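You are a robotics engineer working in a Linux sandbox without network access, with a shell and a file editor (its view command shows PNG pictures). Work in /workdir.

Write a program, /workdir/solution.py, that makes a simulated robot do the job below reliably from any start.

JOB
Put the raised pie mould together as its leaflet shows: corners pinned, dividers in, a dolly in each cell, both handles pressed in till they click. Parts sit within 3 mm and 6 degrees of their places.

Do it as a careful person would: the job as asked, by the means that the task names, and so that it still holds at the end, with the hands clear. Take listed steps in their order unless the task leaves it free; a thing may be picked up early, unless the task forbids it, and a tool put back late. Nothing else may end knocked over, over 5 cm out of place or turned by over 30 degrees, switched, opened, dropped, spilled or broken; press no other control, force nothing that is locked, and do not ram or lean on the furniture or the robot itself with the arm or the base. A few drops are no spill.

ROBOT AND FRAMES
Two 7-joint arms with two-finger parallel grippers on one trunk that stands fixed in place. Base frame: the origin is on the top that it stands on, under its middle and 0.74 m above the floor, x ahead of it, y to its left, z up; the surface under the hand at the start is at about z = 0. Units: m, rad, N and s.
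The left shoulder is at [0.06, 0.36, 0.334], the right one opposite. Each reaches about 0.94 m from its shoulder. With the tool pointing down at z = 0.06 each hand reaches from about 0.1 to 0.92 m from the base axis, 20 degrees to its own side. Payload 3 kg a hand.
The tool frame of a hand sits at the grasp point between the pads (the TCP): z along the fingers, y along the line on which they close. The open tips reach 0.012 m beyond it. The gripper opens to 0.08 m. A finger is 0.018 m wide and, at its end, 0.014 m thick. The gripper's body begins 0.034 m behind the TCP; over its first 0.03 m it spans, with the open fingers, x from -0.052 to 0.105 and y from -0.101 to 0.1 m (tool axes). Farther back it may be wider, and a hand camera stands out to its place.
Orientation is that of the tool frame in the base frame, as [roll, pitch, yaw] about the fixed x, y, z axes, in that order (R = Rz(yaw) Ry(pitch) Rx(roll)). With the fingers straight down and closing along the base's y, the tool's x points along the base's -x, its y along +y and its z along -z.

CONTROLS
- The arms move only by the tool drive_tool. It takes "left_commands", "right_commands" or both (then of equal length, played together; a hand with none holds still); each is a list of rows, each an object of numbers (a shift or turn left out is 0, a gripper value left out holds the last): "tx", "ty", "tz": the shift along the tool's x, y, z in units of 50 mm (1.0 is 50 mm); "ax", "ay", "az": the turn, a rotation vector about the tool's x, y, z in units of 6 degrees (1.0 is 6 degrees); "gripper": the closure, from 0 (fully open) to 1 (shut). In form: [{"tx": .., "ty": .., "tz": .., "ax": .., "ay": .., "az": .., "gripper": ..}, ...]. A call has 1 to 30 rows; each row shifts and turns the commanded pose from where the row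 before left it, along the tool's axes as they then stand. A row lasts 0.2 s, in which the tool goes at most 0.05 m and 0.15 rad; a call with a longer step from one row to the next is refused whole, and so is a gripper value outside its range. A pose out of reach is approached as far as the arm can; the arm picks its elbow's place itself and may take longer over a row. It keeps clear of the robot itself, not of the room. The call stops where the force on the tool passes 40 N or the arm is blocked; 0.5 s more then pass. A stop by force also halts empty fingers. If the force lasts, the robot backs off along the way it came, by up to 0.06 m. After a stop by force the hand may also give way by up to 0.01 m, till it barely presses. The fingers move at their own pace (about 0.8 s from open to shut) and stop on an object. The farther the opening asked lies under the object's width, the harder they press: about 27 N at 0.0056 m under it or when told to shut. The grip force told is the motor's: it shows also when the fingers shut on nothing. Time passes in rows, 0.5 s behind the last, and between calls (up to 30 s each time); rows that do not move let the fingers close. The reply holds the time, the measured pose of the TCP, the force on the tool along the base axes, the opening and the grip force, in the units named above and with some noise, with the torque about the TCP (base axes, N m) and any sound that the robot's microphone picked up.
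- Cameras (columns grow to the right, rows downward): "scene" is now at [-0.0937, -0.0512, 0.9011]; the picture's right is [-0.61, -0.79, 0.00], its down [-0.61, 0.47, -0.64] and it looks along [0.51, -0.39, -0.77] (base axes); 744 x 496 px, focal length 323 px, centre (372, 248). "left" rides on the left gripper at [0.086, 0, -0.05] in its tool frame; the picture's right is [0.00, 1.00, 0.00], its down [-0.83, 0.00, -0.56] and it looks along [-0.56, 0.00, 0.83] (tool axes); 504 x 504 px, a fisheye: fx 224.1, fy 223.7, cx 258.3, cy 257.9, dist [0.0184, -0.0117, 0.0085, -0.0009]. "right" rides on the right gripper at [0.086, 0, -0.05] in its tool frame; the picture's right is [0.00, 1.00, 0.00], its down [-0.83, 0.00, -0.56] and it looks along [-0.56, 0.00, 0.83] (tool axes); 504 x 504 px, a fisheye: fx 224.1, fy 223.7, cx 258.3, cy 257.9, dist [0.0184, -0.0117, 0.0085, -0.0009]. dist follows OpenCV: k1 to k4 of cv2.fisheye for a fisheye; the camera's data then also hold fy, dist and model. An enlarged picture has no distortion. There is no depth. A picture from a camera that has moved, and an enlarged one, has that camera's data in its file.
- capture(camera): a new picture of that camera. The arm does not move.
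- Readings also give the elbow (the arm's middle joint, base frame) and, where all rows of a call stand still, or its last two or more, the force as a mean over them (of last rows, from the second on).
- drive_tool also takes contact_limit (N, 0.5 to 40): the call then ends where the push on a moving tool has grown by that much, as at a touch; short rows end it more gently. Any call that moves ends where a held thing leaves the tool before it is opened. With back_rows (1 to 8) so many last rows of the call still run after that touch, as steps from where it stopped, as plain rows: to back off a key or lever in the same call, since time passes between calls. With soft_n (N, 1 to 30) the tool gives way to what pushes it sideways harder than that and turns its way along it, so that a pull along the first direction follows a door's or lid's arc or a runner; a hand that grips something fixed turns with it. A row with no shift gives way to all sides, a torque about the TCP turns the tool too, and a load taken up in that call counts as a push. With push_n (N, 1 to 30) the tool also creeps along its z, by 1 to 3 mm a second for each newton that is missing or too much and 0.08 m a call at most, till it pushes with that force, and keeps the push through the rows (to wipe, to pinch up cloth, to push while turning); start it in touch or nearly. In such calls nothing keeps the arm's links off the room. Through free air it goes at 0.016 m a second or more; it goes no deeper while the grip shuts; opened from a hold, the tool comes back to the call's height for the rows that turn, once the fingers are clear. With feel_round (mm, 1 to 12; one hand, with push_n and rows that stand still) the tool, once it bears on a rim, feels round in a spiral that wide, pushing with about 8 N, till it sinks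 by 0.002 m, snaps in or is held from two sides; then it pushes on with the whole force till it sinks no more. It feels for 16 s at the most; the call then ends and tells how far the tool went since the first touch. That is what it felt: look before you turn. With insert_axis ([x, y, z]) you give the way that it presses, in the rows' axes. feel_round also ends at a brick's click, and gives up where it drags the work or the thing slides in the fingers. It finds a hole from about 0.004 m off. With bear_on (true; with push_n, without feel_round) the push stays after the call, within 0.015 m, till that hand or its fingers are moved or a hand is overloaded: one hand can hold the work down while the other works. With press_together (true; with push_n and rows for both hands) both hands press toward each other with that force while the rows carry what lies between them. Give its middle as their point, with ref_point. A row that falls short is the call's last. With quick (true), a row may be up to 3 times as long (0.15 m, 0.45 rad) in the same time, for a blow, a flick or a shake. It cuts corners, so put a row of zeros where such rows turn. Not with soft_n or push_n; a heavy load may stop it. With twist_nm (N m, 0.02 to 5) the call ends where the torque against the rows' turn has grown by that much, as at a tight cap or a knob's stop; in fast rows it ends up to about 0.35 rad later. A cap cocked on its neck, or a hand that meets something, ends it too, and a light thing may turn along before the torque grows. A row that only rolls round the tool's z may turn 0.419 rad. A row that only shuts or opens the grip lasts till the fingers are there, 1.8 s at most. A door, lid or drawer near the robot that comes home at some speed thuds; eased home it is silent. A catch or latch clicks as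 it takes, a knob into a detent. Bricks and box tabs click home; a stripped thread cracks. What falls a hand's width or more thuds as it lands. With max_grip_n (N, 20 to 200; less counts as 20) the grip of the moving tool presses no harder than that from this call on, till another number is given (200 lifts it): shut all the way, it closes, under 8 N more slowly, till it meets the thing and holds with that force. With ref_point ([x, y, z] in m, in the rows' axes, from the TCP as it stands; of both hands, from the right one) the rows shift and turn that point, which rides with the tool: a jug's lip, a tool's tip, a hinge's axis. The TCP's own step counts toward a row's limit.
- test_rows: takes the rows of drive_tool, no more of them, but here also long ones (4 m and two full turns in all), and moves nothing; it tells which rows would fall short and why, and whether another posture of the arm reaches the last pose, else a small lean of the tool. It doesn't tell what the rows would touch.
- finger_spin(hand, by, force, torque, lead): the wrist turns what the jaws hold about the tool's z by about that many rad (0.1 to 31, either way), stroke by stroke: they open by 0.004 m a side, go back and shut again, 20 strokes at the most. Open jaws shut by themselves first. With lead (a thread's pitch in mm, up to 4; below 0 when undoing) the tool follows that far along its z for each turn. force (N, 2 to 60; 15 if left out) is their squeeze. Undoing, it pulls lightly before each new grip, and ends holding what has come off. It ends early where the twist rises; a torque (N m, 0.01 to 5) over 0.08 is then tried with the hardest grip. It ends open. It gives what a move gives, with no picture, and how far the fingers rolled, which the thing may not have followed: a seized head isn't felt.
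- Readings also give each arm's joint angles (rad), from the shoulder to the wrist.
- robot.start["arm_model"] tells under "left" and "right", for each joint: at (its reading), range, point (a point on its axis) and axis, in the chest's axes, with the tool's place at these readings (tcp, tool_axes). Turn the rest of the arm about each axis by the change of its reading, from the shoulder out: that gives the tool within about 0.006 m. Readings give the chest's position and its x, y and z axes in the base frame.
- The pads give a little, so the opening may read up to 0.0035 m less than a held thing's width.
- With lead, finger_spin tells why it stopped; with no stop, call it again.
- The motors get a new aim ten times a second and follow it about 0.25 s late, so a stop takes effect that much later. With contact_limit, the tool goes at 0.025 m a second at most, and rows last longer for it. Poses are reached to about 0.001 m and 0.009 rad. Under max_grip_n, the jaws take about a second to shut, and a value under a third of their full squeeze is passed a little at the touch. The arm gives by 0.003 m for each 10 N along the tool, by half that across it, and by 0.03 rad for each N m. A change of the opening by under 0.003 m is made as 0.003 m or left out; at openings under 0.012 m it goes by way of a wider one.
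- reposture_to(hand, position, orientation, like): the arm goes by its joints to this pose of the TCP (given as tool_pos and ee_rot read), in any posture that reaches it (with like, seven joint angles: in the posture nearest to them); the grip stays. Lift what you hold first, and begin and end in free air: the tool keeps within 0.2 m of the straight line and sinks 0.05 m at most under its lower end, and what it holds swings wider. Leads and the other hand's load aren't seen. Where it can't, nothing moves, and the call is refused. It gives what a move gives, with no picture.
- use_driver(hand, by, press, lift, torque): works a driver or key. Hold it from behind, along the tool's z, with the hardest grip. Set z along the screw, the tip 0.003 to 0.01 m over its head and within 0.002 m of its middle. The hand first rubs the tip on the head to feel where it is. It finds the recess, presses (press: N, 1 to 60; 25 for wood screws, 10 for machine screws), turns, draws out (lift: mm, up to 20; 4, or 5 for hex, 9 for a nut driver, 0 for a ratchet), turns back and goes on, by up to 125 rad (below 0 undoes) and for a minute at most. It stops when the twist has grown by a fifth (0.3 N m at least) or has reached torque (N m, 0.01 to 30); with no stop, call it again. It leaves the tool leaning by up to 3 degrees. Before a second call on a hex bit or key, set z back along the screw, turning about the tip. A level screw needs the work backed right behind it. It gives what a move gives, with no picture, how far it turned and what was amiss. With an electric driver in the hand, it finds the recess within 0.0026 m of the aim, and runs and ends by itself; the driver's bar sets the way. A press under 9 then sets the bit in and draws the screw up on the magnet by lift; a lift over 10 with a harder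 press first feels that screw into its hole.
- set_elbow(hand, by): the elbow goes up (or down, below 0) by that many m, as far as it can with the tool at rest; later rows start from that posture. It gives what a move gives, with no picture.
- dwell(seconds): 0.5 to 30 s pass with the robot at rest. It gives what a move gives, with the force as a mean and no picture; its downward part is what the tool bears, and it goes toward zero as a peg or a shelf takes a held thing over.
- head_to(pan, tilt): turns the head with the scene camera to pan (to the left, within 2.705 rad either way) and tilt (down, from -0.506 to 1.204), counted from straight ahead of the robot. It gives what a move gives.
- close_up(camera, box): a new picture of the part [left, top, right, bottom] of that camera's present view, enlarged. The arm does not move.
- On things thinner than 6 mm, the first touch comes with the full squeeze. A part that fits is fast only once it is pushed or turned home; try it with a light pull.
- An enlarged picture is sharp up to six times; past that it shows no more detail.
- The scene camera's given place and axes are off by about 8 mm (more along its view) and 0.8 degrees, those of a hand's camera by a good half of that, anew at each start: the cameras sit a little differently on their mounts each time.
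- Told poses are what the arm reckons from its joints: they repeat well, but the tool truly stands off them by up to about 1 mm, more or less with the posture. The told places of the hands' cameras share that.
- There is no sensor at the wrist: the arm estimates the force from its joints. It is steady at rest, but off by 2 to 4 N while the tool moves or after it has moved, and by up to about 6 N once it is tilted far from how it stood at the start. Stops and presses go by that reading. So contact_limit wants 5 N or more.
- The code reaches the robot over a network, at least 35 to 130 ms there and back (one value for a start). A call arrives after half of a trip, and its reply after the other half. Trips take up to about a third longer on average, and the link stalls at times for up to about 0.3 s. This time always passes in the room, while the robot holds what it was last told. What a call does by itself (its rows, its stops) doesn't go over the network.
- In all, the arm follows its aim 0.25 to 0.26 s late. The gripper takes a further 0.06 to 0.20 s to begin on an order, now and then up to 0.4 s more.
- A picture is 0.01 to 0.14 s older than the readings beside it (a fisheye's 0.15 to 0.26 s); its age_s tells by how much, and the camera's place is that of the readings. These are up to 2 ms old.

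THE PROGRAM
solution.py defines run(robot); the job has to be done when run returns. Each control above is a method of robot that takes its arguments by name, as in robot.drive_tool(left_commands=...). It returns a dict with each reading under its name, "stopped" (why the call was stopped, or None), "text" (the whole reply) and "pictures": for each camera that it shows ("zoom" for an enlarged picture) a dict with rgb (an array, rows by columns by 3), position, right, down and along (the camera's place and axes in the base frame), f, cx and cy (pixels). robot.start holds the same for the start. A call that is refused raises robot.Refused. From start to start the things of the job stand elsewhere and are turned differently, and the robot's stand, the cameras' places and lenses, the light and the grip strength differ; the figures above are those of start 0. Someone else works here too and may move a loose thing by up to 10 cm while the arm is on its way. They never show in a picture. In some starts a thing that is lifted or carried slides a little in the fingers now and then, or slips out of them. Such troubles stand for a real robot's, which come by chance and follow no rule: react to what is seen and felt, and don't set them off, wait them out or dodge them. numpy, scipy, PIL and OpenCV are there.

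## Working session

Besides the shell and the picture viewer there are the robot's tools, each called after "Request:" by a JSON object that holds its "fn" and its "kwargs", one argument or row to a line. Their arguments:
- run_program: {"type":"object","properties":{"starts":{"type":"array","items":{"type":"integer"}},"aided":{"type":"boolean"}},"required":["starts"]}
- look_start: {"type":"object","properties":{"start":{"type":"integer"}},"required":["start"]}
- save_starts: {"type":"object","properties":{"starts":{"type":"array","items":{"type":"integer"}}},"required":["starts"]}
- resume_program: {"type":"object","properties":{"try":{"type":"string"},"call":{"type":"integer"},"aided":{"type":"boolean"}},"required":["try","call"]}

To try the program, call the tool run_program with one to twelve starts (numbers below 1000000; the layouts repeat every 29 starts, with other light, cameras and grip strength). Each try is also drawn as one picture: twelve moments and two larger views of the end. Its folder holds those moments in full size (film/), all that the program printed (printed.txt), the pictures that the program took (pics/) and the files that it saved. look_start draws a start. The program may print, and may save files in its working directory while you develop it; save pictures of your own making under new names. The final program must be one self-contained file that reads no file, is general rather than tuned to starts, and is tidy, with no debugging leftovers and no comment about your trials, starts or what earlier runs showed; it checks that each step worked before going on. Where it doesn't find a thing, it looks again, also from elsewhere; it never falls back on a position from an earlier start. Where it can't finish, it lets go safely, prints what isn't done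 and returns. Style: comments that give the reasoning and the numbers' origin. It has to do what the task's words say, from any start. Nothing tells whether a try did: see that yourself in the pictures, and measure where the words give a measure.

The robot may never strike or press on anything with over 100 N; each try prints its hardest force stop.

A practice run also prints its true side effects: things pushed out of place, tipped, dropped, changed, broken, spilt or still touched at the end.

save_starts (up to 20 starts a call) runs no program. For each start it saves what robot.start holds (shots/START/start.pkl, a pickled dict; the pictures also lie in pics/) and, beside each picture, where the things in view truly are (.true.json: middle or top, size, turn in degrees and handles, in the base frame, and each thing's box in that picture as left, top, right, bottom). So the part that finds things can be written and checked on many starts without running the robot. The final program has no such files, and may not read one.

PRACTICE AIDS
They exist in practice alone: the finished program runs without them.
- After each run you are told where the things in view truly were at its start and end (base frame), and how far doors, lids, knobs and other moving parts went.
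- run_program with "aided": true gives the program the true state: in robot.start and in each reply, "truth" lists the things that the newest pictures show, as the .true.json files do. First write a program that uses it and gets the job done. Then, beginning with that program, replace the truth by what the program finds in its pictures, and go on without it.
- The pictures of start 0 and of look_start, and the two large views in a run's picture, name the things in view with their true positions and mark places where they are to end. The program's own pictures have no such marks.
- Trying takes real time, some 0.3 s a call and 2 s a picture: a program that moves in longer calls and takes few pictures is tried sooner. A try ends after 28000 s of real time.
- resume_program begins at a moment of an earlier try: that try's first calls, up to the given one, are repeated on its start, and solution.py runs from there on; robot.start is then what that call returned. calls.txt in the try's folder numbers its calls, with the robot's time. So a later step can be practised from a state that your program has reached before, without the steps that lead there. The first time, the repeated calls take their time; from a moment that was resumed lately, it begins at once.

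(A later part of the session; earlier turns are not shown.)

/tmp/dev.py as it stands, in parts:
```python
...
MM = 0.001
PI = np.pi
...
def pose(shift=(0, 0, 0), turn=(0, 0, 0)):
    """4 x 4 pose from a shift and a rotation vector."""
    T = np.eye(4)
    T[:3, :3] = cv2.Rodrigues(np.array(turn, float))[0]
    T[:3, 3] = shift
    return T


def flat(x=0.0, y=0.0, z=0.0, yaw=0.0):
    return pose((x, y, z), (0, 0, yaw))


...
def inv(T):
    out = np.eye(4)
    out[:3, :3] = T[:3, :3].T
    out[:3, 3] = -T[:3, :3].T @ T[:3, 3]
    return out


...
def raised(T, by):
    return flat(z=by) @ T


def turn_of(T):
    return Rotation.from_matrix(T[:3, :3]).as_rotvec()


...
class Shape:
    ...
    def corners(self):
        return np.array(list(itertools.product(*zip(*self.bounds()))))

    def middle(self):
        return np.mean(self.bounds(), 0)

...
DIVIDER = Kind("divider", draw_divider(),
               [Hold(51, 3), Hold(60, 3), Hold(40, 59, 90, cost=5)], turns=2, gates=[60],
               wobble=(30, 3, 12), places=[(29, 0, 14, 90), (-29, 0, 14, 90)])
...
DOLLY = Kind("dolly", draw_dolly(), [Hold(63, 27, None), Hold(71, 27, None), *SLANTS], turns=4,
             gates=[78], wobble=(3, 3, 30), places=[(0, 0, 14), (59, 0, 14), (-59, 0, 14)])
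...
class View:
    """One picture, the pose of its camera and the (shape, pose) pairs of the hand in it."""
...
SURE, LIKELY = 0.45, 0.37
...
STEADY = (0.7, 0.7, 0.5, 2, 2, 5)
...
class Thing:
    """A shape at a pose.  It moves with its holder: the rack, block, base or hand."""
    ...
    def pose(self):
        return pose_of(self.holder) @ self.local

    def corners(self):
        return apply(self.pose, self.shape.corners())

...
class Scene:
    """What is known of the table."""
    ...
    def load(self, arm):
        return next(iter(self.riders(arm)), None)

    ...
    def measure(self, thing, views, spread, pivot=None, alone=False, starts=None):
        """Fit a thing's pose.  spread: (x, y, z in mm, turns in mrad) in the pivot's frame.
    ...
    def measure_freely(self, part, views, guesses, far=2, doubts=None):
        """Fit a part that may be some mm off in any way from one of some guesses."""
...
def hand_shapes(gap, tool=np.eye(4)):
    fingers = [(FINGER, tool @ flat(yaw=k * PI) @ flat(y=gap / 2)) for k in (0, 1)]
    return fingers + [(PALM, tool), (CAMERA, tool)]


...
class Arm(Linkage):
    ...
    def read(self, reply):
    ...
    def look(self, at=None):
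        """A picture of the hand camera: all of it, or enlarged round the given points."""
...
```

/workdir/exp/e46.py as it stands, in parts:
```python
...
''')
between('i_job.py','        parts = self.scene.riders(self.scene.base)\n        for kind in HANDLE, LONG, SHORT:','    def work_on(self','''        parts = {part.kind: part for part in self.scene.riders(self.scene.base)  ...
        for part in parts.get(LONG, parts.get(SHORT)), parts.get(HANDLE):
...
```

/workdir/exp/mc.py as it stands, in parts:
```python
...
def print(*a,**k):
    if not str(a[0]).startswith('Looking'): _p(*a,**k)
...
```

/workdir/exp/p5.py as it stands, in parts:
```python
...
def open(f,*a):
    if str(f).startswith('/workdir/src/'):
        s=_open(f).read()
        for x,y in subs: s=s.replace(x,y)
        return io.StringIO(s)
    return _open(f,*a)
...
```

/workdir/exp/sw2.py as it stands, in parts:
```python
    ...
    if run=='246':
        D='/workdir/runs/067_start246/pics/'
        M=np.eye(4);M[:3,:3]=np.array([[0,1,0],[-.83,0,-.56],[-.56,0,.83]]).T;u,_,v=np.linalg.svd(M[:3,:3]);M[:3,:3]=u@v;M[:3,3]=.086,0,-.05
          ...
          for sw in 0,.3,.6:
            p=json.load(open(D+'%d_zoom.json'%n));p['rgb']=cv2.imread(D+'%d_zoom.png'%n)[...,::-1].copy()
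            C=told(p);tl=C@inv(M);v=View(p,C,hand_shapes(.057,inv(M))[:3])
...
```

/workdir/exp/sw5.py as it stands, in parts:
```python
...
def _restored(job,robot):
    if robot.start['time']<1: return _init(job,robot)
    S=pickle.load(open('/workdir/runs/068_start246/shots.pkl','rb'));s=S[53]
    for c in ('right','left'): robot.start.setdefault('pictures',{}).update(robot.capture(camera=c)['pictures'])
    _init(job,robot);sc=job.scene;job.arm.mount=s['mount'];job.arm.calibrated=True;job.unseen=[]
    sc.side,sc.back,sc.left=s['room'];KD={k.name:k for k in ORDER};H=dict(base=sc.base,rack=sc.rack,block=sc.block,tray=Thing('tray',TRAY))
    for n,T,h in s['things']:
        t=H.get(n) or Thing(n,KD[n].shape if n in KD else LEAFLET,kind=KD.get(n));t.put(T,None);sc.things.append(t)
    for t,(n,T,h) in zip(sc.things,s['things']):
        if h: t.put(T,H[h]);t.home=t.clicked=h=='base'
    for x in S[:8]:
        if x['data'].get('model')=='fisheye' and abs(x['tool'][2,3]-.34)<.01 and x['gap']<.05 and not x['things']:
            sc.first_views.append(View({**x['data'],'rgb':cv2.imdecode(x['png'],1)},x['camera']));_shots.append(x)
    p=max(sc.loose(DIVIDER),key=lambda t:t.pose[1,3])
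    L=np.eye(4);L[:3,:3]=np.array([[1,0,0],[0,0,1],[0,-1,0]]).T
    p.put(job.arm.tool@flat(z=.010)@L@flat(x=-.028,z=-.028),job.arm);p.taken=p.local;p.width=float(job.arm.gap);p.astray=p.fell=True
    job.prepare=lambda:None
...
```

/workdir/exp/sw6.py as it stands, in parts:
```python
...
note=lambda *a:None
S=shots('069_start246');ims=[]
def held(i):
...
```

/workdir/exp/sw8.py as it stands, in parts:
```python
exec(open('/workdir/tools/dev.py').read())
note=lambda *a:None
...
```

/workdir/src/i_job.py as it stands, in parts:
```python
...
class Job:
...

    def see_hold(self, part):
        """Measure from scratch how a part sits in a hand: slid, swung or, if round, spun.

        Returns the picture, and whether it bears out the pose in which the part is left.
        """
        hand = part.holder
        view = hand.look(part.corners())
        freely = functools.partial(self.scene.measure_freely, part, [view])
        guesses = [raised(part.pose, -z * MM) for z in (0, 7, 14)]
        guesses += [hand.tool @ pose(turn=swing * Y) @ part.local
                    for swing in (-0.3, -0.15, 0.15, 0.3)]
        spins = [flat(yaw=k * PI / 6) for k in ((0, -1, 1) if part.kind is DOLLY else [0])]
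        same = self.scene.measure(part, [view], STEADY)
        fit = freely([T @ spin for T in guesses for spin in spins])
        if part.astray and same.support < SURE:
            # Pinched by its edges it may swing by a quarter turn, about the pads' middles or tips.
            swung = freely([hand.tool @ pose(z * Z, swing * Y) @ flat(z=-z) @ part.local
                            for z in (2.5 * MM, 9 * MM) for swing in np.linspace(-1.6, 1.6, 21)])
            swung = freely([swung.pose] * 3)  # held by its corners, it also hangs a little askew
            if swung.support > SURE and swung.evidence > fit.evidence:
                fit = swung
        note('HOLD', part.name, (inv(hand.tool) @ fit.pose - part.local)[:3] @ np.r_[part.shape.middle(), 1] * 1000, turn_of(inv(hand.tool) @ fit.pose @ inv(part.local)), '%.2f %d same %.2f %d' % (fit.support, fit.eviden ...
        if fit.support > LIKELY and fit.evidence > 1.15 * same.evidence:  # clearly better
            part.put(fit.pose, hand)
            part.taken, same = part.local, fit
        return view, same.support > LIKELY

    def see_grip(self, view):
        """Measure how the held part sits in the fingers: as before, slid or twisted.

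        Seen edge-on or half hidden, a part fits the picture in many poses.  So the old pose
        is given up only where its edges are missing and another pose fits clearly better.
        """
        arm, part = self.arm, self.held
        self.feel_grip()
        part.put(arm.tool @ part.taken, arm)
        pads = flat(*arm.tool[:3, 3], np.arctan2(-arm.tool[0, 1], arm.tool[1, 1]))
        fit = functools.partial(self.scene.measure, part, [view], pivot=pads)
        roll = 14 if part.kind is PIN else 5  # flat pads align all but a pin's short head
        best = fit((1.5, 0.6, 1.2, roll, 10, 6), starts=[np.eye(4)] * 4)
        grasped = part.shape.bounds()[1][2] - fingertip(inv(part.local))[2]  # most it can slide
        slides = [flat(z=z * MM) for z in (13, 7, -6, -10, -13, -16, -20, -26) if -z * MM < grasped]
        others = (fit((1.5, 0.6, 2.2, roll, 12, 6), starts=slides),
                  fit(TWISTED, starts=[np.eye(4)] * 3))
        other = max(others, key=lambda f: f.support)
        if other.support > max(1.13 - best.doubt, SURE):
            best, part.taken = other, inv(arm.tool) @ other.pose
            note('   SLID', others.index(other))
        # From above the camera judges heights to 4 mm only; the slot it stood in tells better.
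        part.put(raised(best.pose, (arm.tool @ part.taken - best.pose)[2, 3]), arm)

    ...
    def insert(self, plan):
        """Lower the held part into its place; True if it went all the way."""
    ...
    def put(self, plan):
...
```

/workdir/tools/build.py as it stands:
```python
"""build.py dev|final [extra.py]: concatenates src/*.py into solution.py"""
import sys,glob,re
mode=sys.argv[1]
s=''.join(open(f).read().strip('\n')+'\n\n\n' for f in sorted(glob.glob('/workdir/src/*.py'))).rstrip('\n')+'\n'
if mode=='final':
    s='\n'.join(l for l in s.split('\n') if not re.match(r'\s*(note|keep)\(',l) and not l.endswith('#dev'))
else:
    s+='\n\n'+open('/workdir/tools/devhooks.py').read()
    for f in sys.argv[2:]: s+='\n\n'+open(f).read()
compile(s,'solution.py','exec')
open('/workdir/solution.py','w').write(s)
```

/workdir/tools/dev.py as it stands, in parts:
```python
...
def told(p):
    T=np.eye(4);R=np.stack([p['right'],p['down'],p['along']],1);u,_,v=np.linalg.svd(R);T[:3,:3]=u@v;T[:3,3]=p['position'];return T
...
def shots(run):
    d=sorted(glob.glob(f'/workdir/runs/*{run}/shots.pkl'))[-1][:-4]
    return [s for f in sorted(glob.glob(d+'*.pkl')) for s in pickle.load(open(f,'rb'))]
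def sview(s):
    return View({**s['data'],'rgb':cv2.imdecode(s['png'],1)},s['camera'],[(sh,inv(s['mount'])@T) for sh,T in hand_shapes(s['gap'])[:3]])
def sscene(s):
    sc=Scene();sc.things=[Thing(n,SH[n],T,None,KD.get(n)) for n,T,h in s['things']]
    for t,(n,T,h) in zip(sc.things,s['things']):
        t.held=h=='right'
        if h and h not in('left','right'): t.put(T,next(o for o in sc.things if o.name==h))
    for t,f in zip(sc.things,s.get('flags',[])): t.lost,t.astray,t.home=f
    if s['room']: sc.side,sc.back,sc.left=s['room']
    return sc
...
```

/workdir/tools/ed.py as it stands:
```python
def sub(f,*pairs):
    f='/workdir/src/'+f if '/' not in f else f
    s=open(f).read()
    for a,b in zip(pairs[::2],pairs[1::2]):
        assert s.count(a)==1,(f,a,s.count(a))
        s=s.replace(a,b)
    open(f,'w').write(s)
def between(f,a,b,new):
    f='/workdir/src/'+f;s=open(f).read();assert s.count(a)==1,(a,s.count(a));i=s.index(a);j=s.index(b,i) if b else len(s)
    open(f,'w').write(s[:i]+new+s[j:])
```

```bash
cd /workdir && python - <<'EOF'
import sys; sys.path.insert(0,'tools')
from ed import between
between('i_job.py','    def see_hold(self, part):','    def see_grip(self, view):','''    def see_hold(self, part):
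        """Measure from scratch how a part sits in a hand: slid, swung or, if round, spun.

        Returns the picture, and whether it bears out the pose in which the part is left.
        """
        hand = part.holder
        view = hand.look(part.corners())

        def merit(fit):  # seen edge-on, a plate's long edges give evidence for any swing
            return fit.evidence * fit.support

        def best_of(poses):
            return max((self.scene.measure_freely(part, [view], [T]) for T in poses), key=merit)

        guesses = [raised(part.pose, -z * MM) for z in (0, 7, 14)]
        guesses += [hand.tool @ pose(turn=swing * Y) @ part.local
                    for swing in (-0.3, -0.15, 0.15, 0.3)]
        spins = [flat(yaw=k * PI / 6) for k in ((0, -1, 1) if part.kind is DOLLY else [0])]
        kept = self.scene.measure(part, [view], STEADY)
        fit = best_of(T @ spin for T in guesses for spin in spins)
        if part.astray and kept.support < SURE:
            # Pinched by its edges it may swing by a quarter turn, about the pads' middles or tips.
            swung = best_of(hand.tool @ pose(z * Z, swing * Y) @ flat(z=-z) @ part.local
                            for z in (2.5 * MM, 9 * MM) for swing in np.linspace(-1.6, 1.6, 21))
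            swung = best_of([swung.pose] * 3)  # held by its corners, it also hangs a little askew
            if swung.support > SURE and merit(swung) > 1.15 * merit(fit):
                fit = swung
        note('HOLD', part.name, (inv(hand.tool) @ fit.pose - part.local)[:3] @ np.r_[part.shape.middle(), 1] * 1000, turn_of(inv(hand.tool) @ fit.pose @ inv(part.local)), '%.2f %d same %.2f %d' % (fit.support, fit.evidence, kept.support, kept.evidence))
        if fit.support > LIKELY and merit(fit) > 1.15 * merit(kept):  # clearly better
            part.put(fit.pose, hand)
            part.taken, kept = part.local, fit
        return view, kept.support > LIKELY

''')
EOF
cat > exp/sw9.py <<'EOF'
exec(open('/workdir/tools/dev.py').read())
import types,json
note=lambda *a: print(re.sub(' +',' ',' '.join(map(str,a))),end=' ') if a[0]=='HOLD' else 0
cv2.setNumThreads(1)
def go(tag,sc,part,tl,v):
    hand=types.SimpleNamespace(tool=tl,pose=tl,look=lambda at:v);part.put(part.pose,hand)
    job=Job.__new__(Job);job.scene=sc;print(tag,end=' ');t=time.time();print(job.see_hold(part)[1],'%.0fs'%(time.time()-t),flush=True)
if sys.argv[1]=='a':
    D='/workdir/runs/067_start246/pics/'
    M=np.eye(4);M[:3,:3]=np.array([[0,1,0],[-.83,0,-.56],[-.56,0,.83]]).T;u,_,v=np.linalg.svd(M[:3,:3]);M[:3,:3]=u@v;M[:3,3]=.086,0,-.05
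    for n in 312,325,345,352,371,377:
        p=json.load(open(D+'%d_zoom.json'%n));p['rgb']=cv2.imread(D+'%d_zoom.png'%n)[...,::-1].copy()
        C=told(p);tl=C@inv(M);sc=Scene();part=Thing('divider',DIVIDER.shape,kind=DIVIDER);sc.things=[part];part.astray=True
        L=np.eye(4);L[:3,:3]=np.array([[1,0,0],[0,0,1],[0,-1,0]]).T
        part.put(tl@flat(z=.010)@L@flat(x=-.028,z=-.028),None);go(n,sc,part,tl,View(p,C,hand_shapes(.057,inv(M))[:3]))
else:
    for run,ns in ('069_start246',(78,119,120,123,124,127)),('068_start246',(111,115,127,132)),('049_start178',(193,203)),('044_start140',(151,155)),('058_start203',(94,)),('062_start223',(55,)):
        S=shots(run)
        for n in ns:
            s=S[n-1];sc=sscene(s);go('%s:%d'%(run,n),sc,next(t for t,(_,T,h) in zip(sc.things,s['things']) if h==s['hand']),s['tool'],sview(s))
EOF
export OMP_NUM_THREADS=1 OPENBLAS_NUM_THREADS=1
(timeout 170 python exp/sw9.py a > exp/sw9a.txt 2>&1 &); timeout 170 python exp/sw9.py b; cat exp/sw9a.txt
python tools/build.py final && diff bak/solution_067.py solution.py; grep -c "note(\|#dev\|_state\|open(" solution.py; awk 'length>100' solution.py; md5sum solution.py
```

```text
069_start246:78 HOLD divider [-2.177 -0.838 2.823] [0.004 0.015 0.005] 0.75 149 same 0.40 127 True 2s
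069_start246:119 HOLD divider [-2.129 -1.269 2.666] [0.013 0.205 0.018] 0.56 161 same 0.29 91 True 14s
069_start246:120 HOLD divider [ 4.177 -0.027 -0.447] [ 0.004 -0.115 -0.002] 0.58 151 same 0.36 151 True 13s
069_start246:123 HOLD divider [5.591 0.7 5.575] [-0.007 0.373 -0.018] 0.72 112 same 0.35 84 True 12s
069_start246:124 HOLD divider [ 0.927 -0.251 -5.421] [-0.001 -0.169 0.006] 0.66 136 same 0.44 128 True 13s
069_start246:127 HOLD divider [-3.905 -0.269 -1.305] [0.004 0.08 0.015] 0.52 89 same 0.29 55 True 2s
068_start246:111 HOLD handle [ 6.375 -2.439 6.187] [ 0.235 -0.048 0.01 ] 0.50 121 same 0.53 76 True 2s
068_start246:115 HOLD handle [-8.89 0.825 -4.571] [-0.01 -0.121 -0.025] 0.28 144 same 0.18 55 False 13s
068_start246:127 HOLD handle [-5.744 5.542 -8.265] [-0.235 -0.047 -0.002] 0.56 102 same 0.24 38 True 13s
068_start246:132 HOLD handle [ 1.479 0.083 -0.698] [0.005 0.007 0.001] 0.57 166 same 0.43 177 True 13s
049_start178:193 HOLD divider [-0.469 -1.021 0.849] [ 0.007 0.012 -0.002] 0.72 120 same 0.67 100 True 2s
049_start178:203 HOLD divider [-11.932 -0.323 -1.538] [-0.002 -0.3 0. ] 0.82 140 same 0.10 88 True 2s
044_start140:151 HOLD divider [-3.01 0.187 3.185] [-0.001 0.009 0.004] 0.62 86 same 0.51 65 True 2s
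044_start140:155 HOLD divider [1.002 0.35 0.75 ] [-0.001 0.238 0.013] 0.71 99 same 0.35 62 True 12s
058_start203:94 HOLD dolly [-1.332 -0.534 0.525] [ 0.005 -0.074 -0.005] 0.56 120 same 0.40 87 True 19s
062_start223:55 HOLD long wall [ 0.262 -0.113 -1.328] [ 0.002 -0.001 -0.002] 0.39 163 same 0.44 147 True 15s
312 HOLD divider [ 4.172 -1.372 23.486] [-0.123 0.866 -0.022] 0.76 139 same 0.18 -26 True 9s
325 HOLD divider [11.117 -0.91 27.38 ] [-0.155 1.149 0.004] 0.69 146 same 0.22 -14 True 9s
345 HOLD divider [11.271 -1.911 28.101] [-0.173 1.121 0.06 ] 0.74 164 same 0.23 -14 True 9s
352 HOLD divider [11.336 -1.88 28.049] [-0.173 1.114 0.056] 0.68 145 same 0.19 -26 True 9s
371 HOLD divider [ 9.676 -2.839 26.482] [-0.165 1.023 0.089] 0.75 161 same 0.22 -13 True 10s
377 HOLD divider [ 9.747 -2.8 26.417] [-0.17 1.021 0.079] 0.68 171 same 0.22 -14 True 9s
2463c2463,2466
<         """Measure from scratch how a part sits in a hand: slid, swung or, if round, spun."""
---
>         """Measure from scratch how a part sits in a hand: slid, swung or, if round, spun.
> 
>         Returns the picture, and whether it bears out the pose in which the part is left.
>         """
2465a2469,2475
> 
>         def merit(fit):  # seen edge-on, a plate's long edges give evidence for any swing
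>             return fit.evidence * fit.support
> 
>         def best_of(poses):
>             return max((self.scene.measure_freely(part, [view], [T]) for T in poses), key=merit)
> 
2470,2472c2480,2489
<         same = self.scene.measure(part, [view], STEADY)
<         fit = self.scene.measure_freely(part, [view], [T @ spin for T in guesses for spin in spins])
<         if fit.support > LIKELY and fit.evidence > 1.15 * same.evidence:  # clearly better
---
>         kept = self.scene.measure(part, [view], STEADY)
>         fit = best_of(T @ spin for T in guesses for spin in spins)
>         if part.astray and kept.support < SURE:
>             # Pinched by its edges it may swing by a quarter turn, about the pads' middles or tips.
>             swung = best_of(hand.tool @ pose(z * Z, swing * Y) @ flat(z=-z) @ part.local
>                             for z in (2.5 * MM, 9 * MM) for swing in np.linspace(-1.6, 1.6, 21))
>             swung = best_of([swung.pose] * 3)  # held by its corners, it also hangs a little askew
>             if swung.support > SURE and merit(swung) > 1.15 * merit(fit):
>                 fit = swung
>         if fit.support > LIKELY and merit(fit) > 1.15 * merit(kept):  # clearly better
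2474,2475c2491,2492
<             part.taken = part.local
<         return view
---
>             part.taken, kept = part.local, fit
>         return view, kept.support > LIKELY
2625,2626c2642,2643
<         views = [self.see_hold(part)]
<         T = part.pose @ plan.grip
---
>         view, known = self.see_hold(part)
>         views, T = [view], part.pose @ plan.grip
2630a2648
>                 seen = False
2634c2652,2655
<                     T = fit.pose @ plan.grip if fit.support > 0.3 else T
---
>                     seen = fit.support > 0.3
>                     T = fit.pose @ plan.grip if seen else T
>                 if not (seen or known):  # to reach for it blindly could knock it off the table
>                     raise Trouble(f"neither hand sees how the {part.name} is held")
0
6aeb93f6c31f4c262a22d4d8d94c3fb8  solution.py
```

```bash
cd /workdir && cp solution.py bak/solution_070.py && rm -rf bak/src_070 && cp -r src bak/src_070 && cat exp/off067.py | cut -c1-220 | tail -40
```

```text
import numpy as np
# base x,y; then long, short, divider, pin, dolly, handle middles in mm (from the reply)
D={242:"330 278|362 281 298 276|337 188 322 368|332 249 327 307|369 191 353 371 306 186 291 365|329 278 334 220 324 337|340 159 320 398",
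243:"361 257|356 289 366 225|450 270 272 244|390 262 333 253|446 301 268 275 456 238 277 212|303 248 420 265 362 257|480 274 242 239",
244:"150 682|127 703 174 659|213 747 88 616|171 702 131 660|189 769 65 638 235 725 111 594|191 724 150 681 109 638|233 769 68 595",
245:"321 528|317 496 324 559|410 518 231 537|350 524 292 531|414 550 235 569 407 486 228 506|379 522 320 528 263 534|201 540 440 515",
247:"328 208|296 208 360 208|329 118 328 298|328 178 327 236|297 117 296 298 361 118 359 298|329 266 328 148 328 208|329 88 327 328",
248:"350 508|382 513 318 502|334 596 365 419|344 536 354 479|366 602 303 591 397 424 335 414|350 509 360 449 340 566|329 626 371 389",
249:"381 457|386 490 377 426|471 446 292 470|410 453 352 462|467 414 288 438 475 477 296 502|382 458 440 450 323 466|263 474 500 441",
250:"366 497|367 529 365 465|456 494 276 499|395 495 337 498|457 526 276 531 455 462 275 468|366 497 424 496 307 499|486 493 246 500",
251:"337 478|342 510 333 447|427 467 248 490|366 475 309 483|423 435 243 459 431 499 252 522|338 479 279 486 396 472|218 494 456 463",
252:"281 263|313 262 248 265|276 173 285 353|279 234 281 292|308 171 317 352 245 175 253 355|281 264 283 322 278 205|275 143 286 383",
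253:"370 419|361 388 380 450|456 392 285 447|398 410 343 427|446 361 275 416 466 422 295 476|315 438 370 419 426 401|485 382 256 456"}
N=[[(0,32)],[(90,0)],[(29,0)],[(90,32)],[(0,0),(59,0)],[(120,0)]]
def show(D):
  for s,t in D.items():
    G=[np.array(g.split(),float).reshape(-1,2) for g in t.split('|')];u=G[6][0]-G[6][1];u/=np.linalg.norm(u);R=np.array([u,[-u[1],u[0]]])
    print(s,[round(float(np.linalg.norm(abs((g-G[0])@R.T)[:,None]-n,axis=2).min(1).max()),1) for g,n in zip(G[1:],N)])
if __name__=='__main__': print('worst mm: long short divider pin dolly handle');show(D)
```

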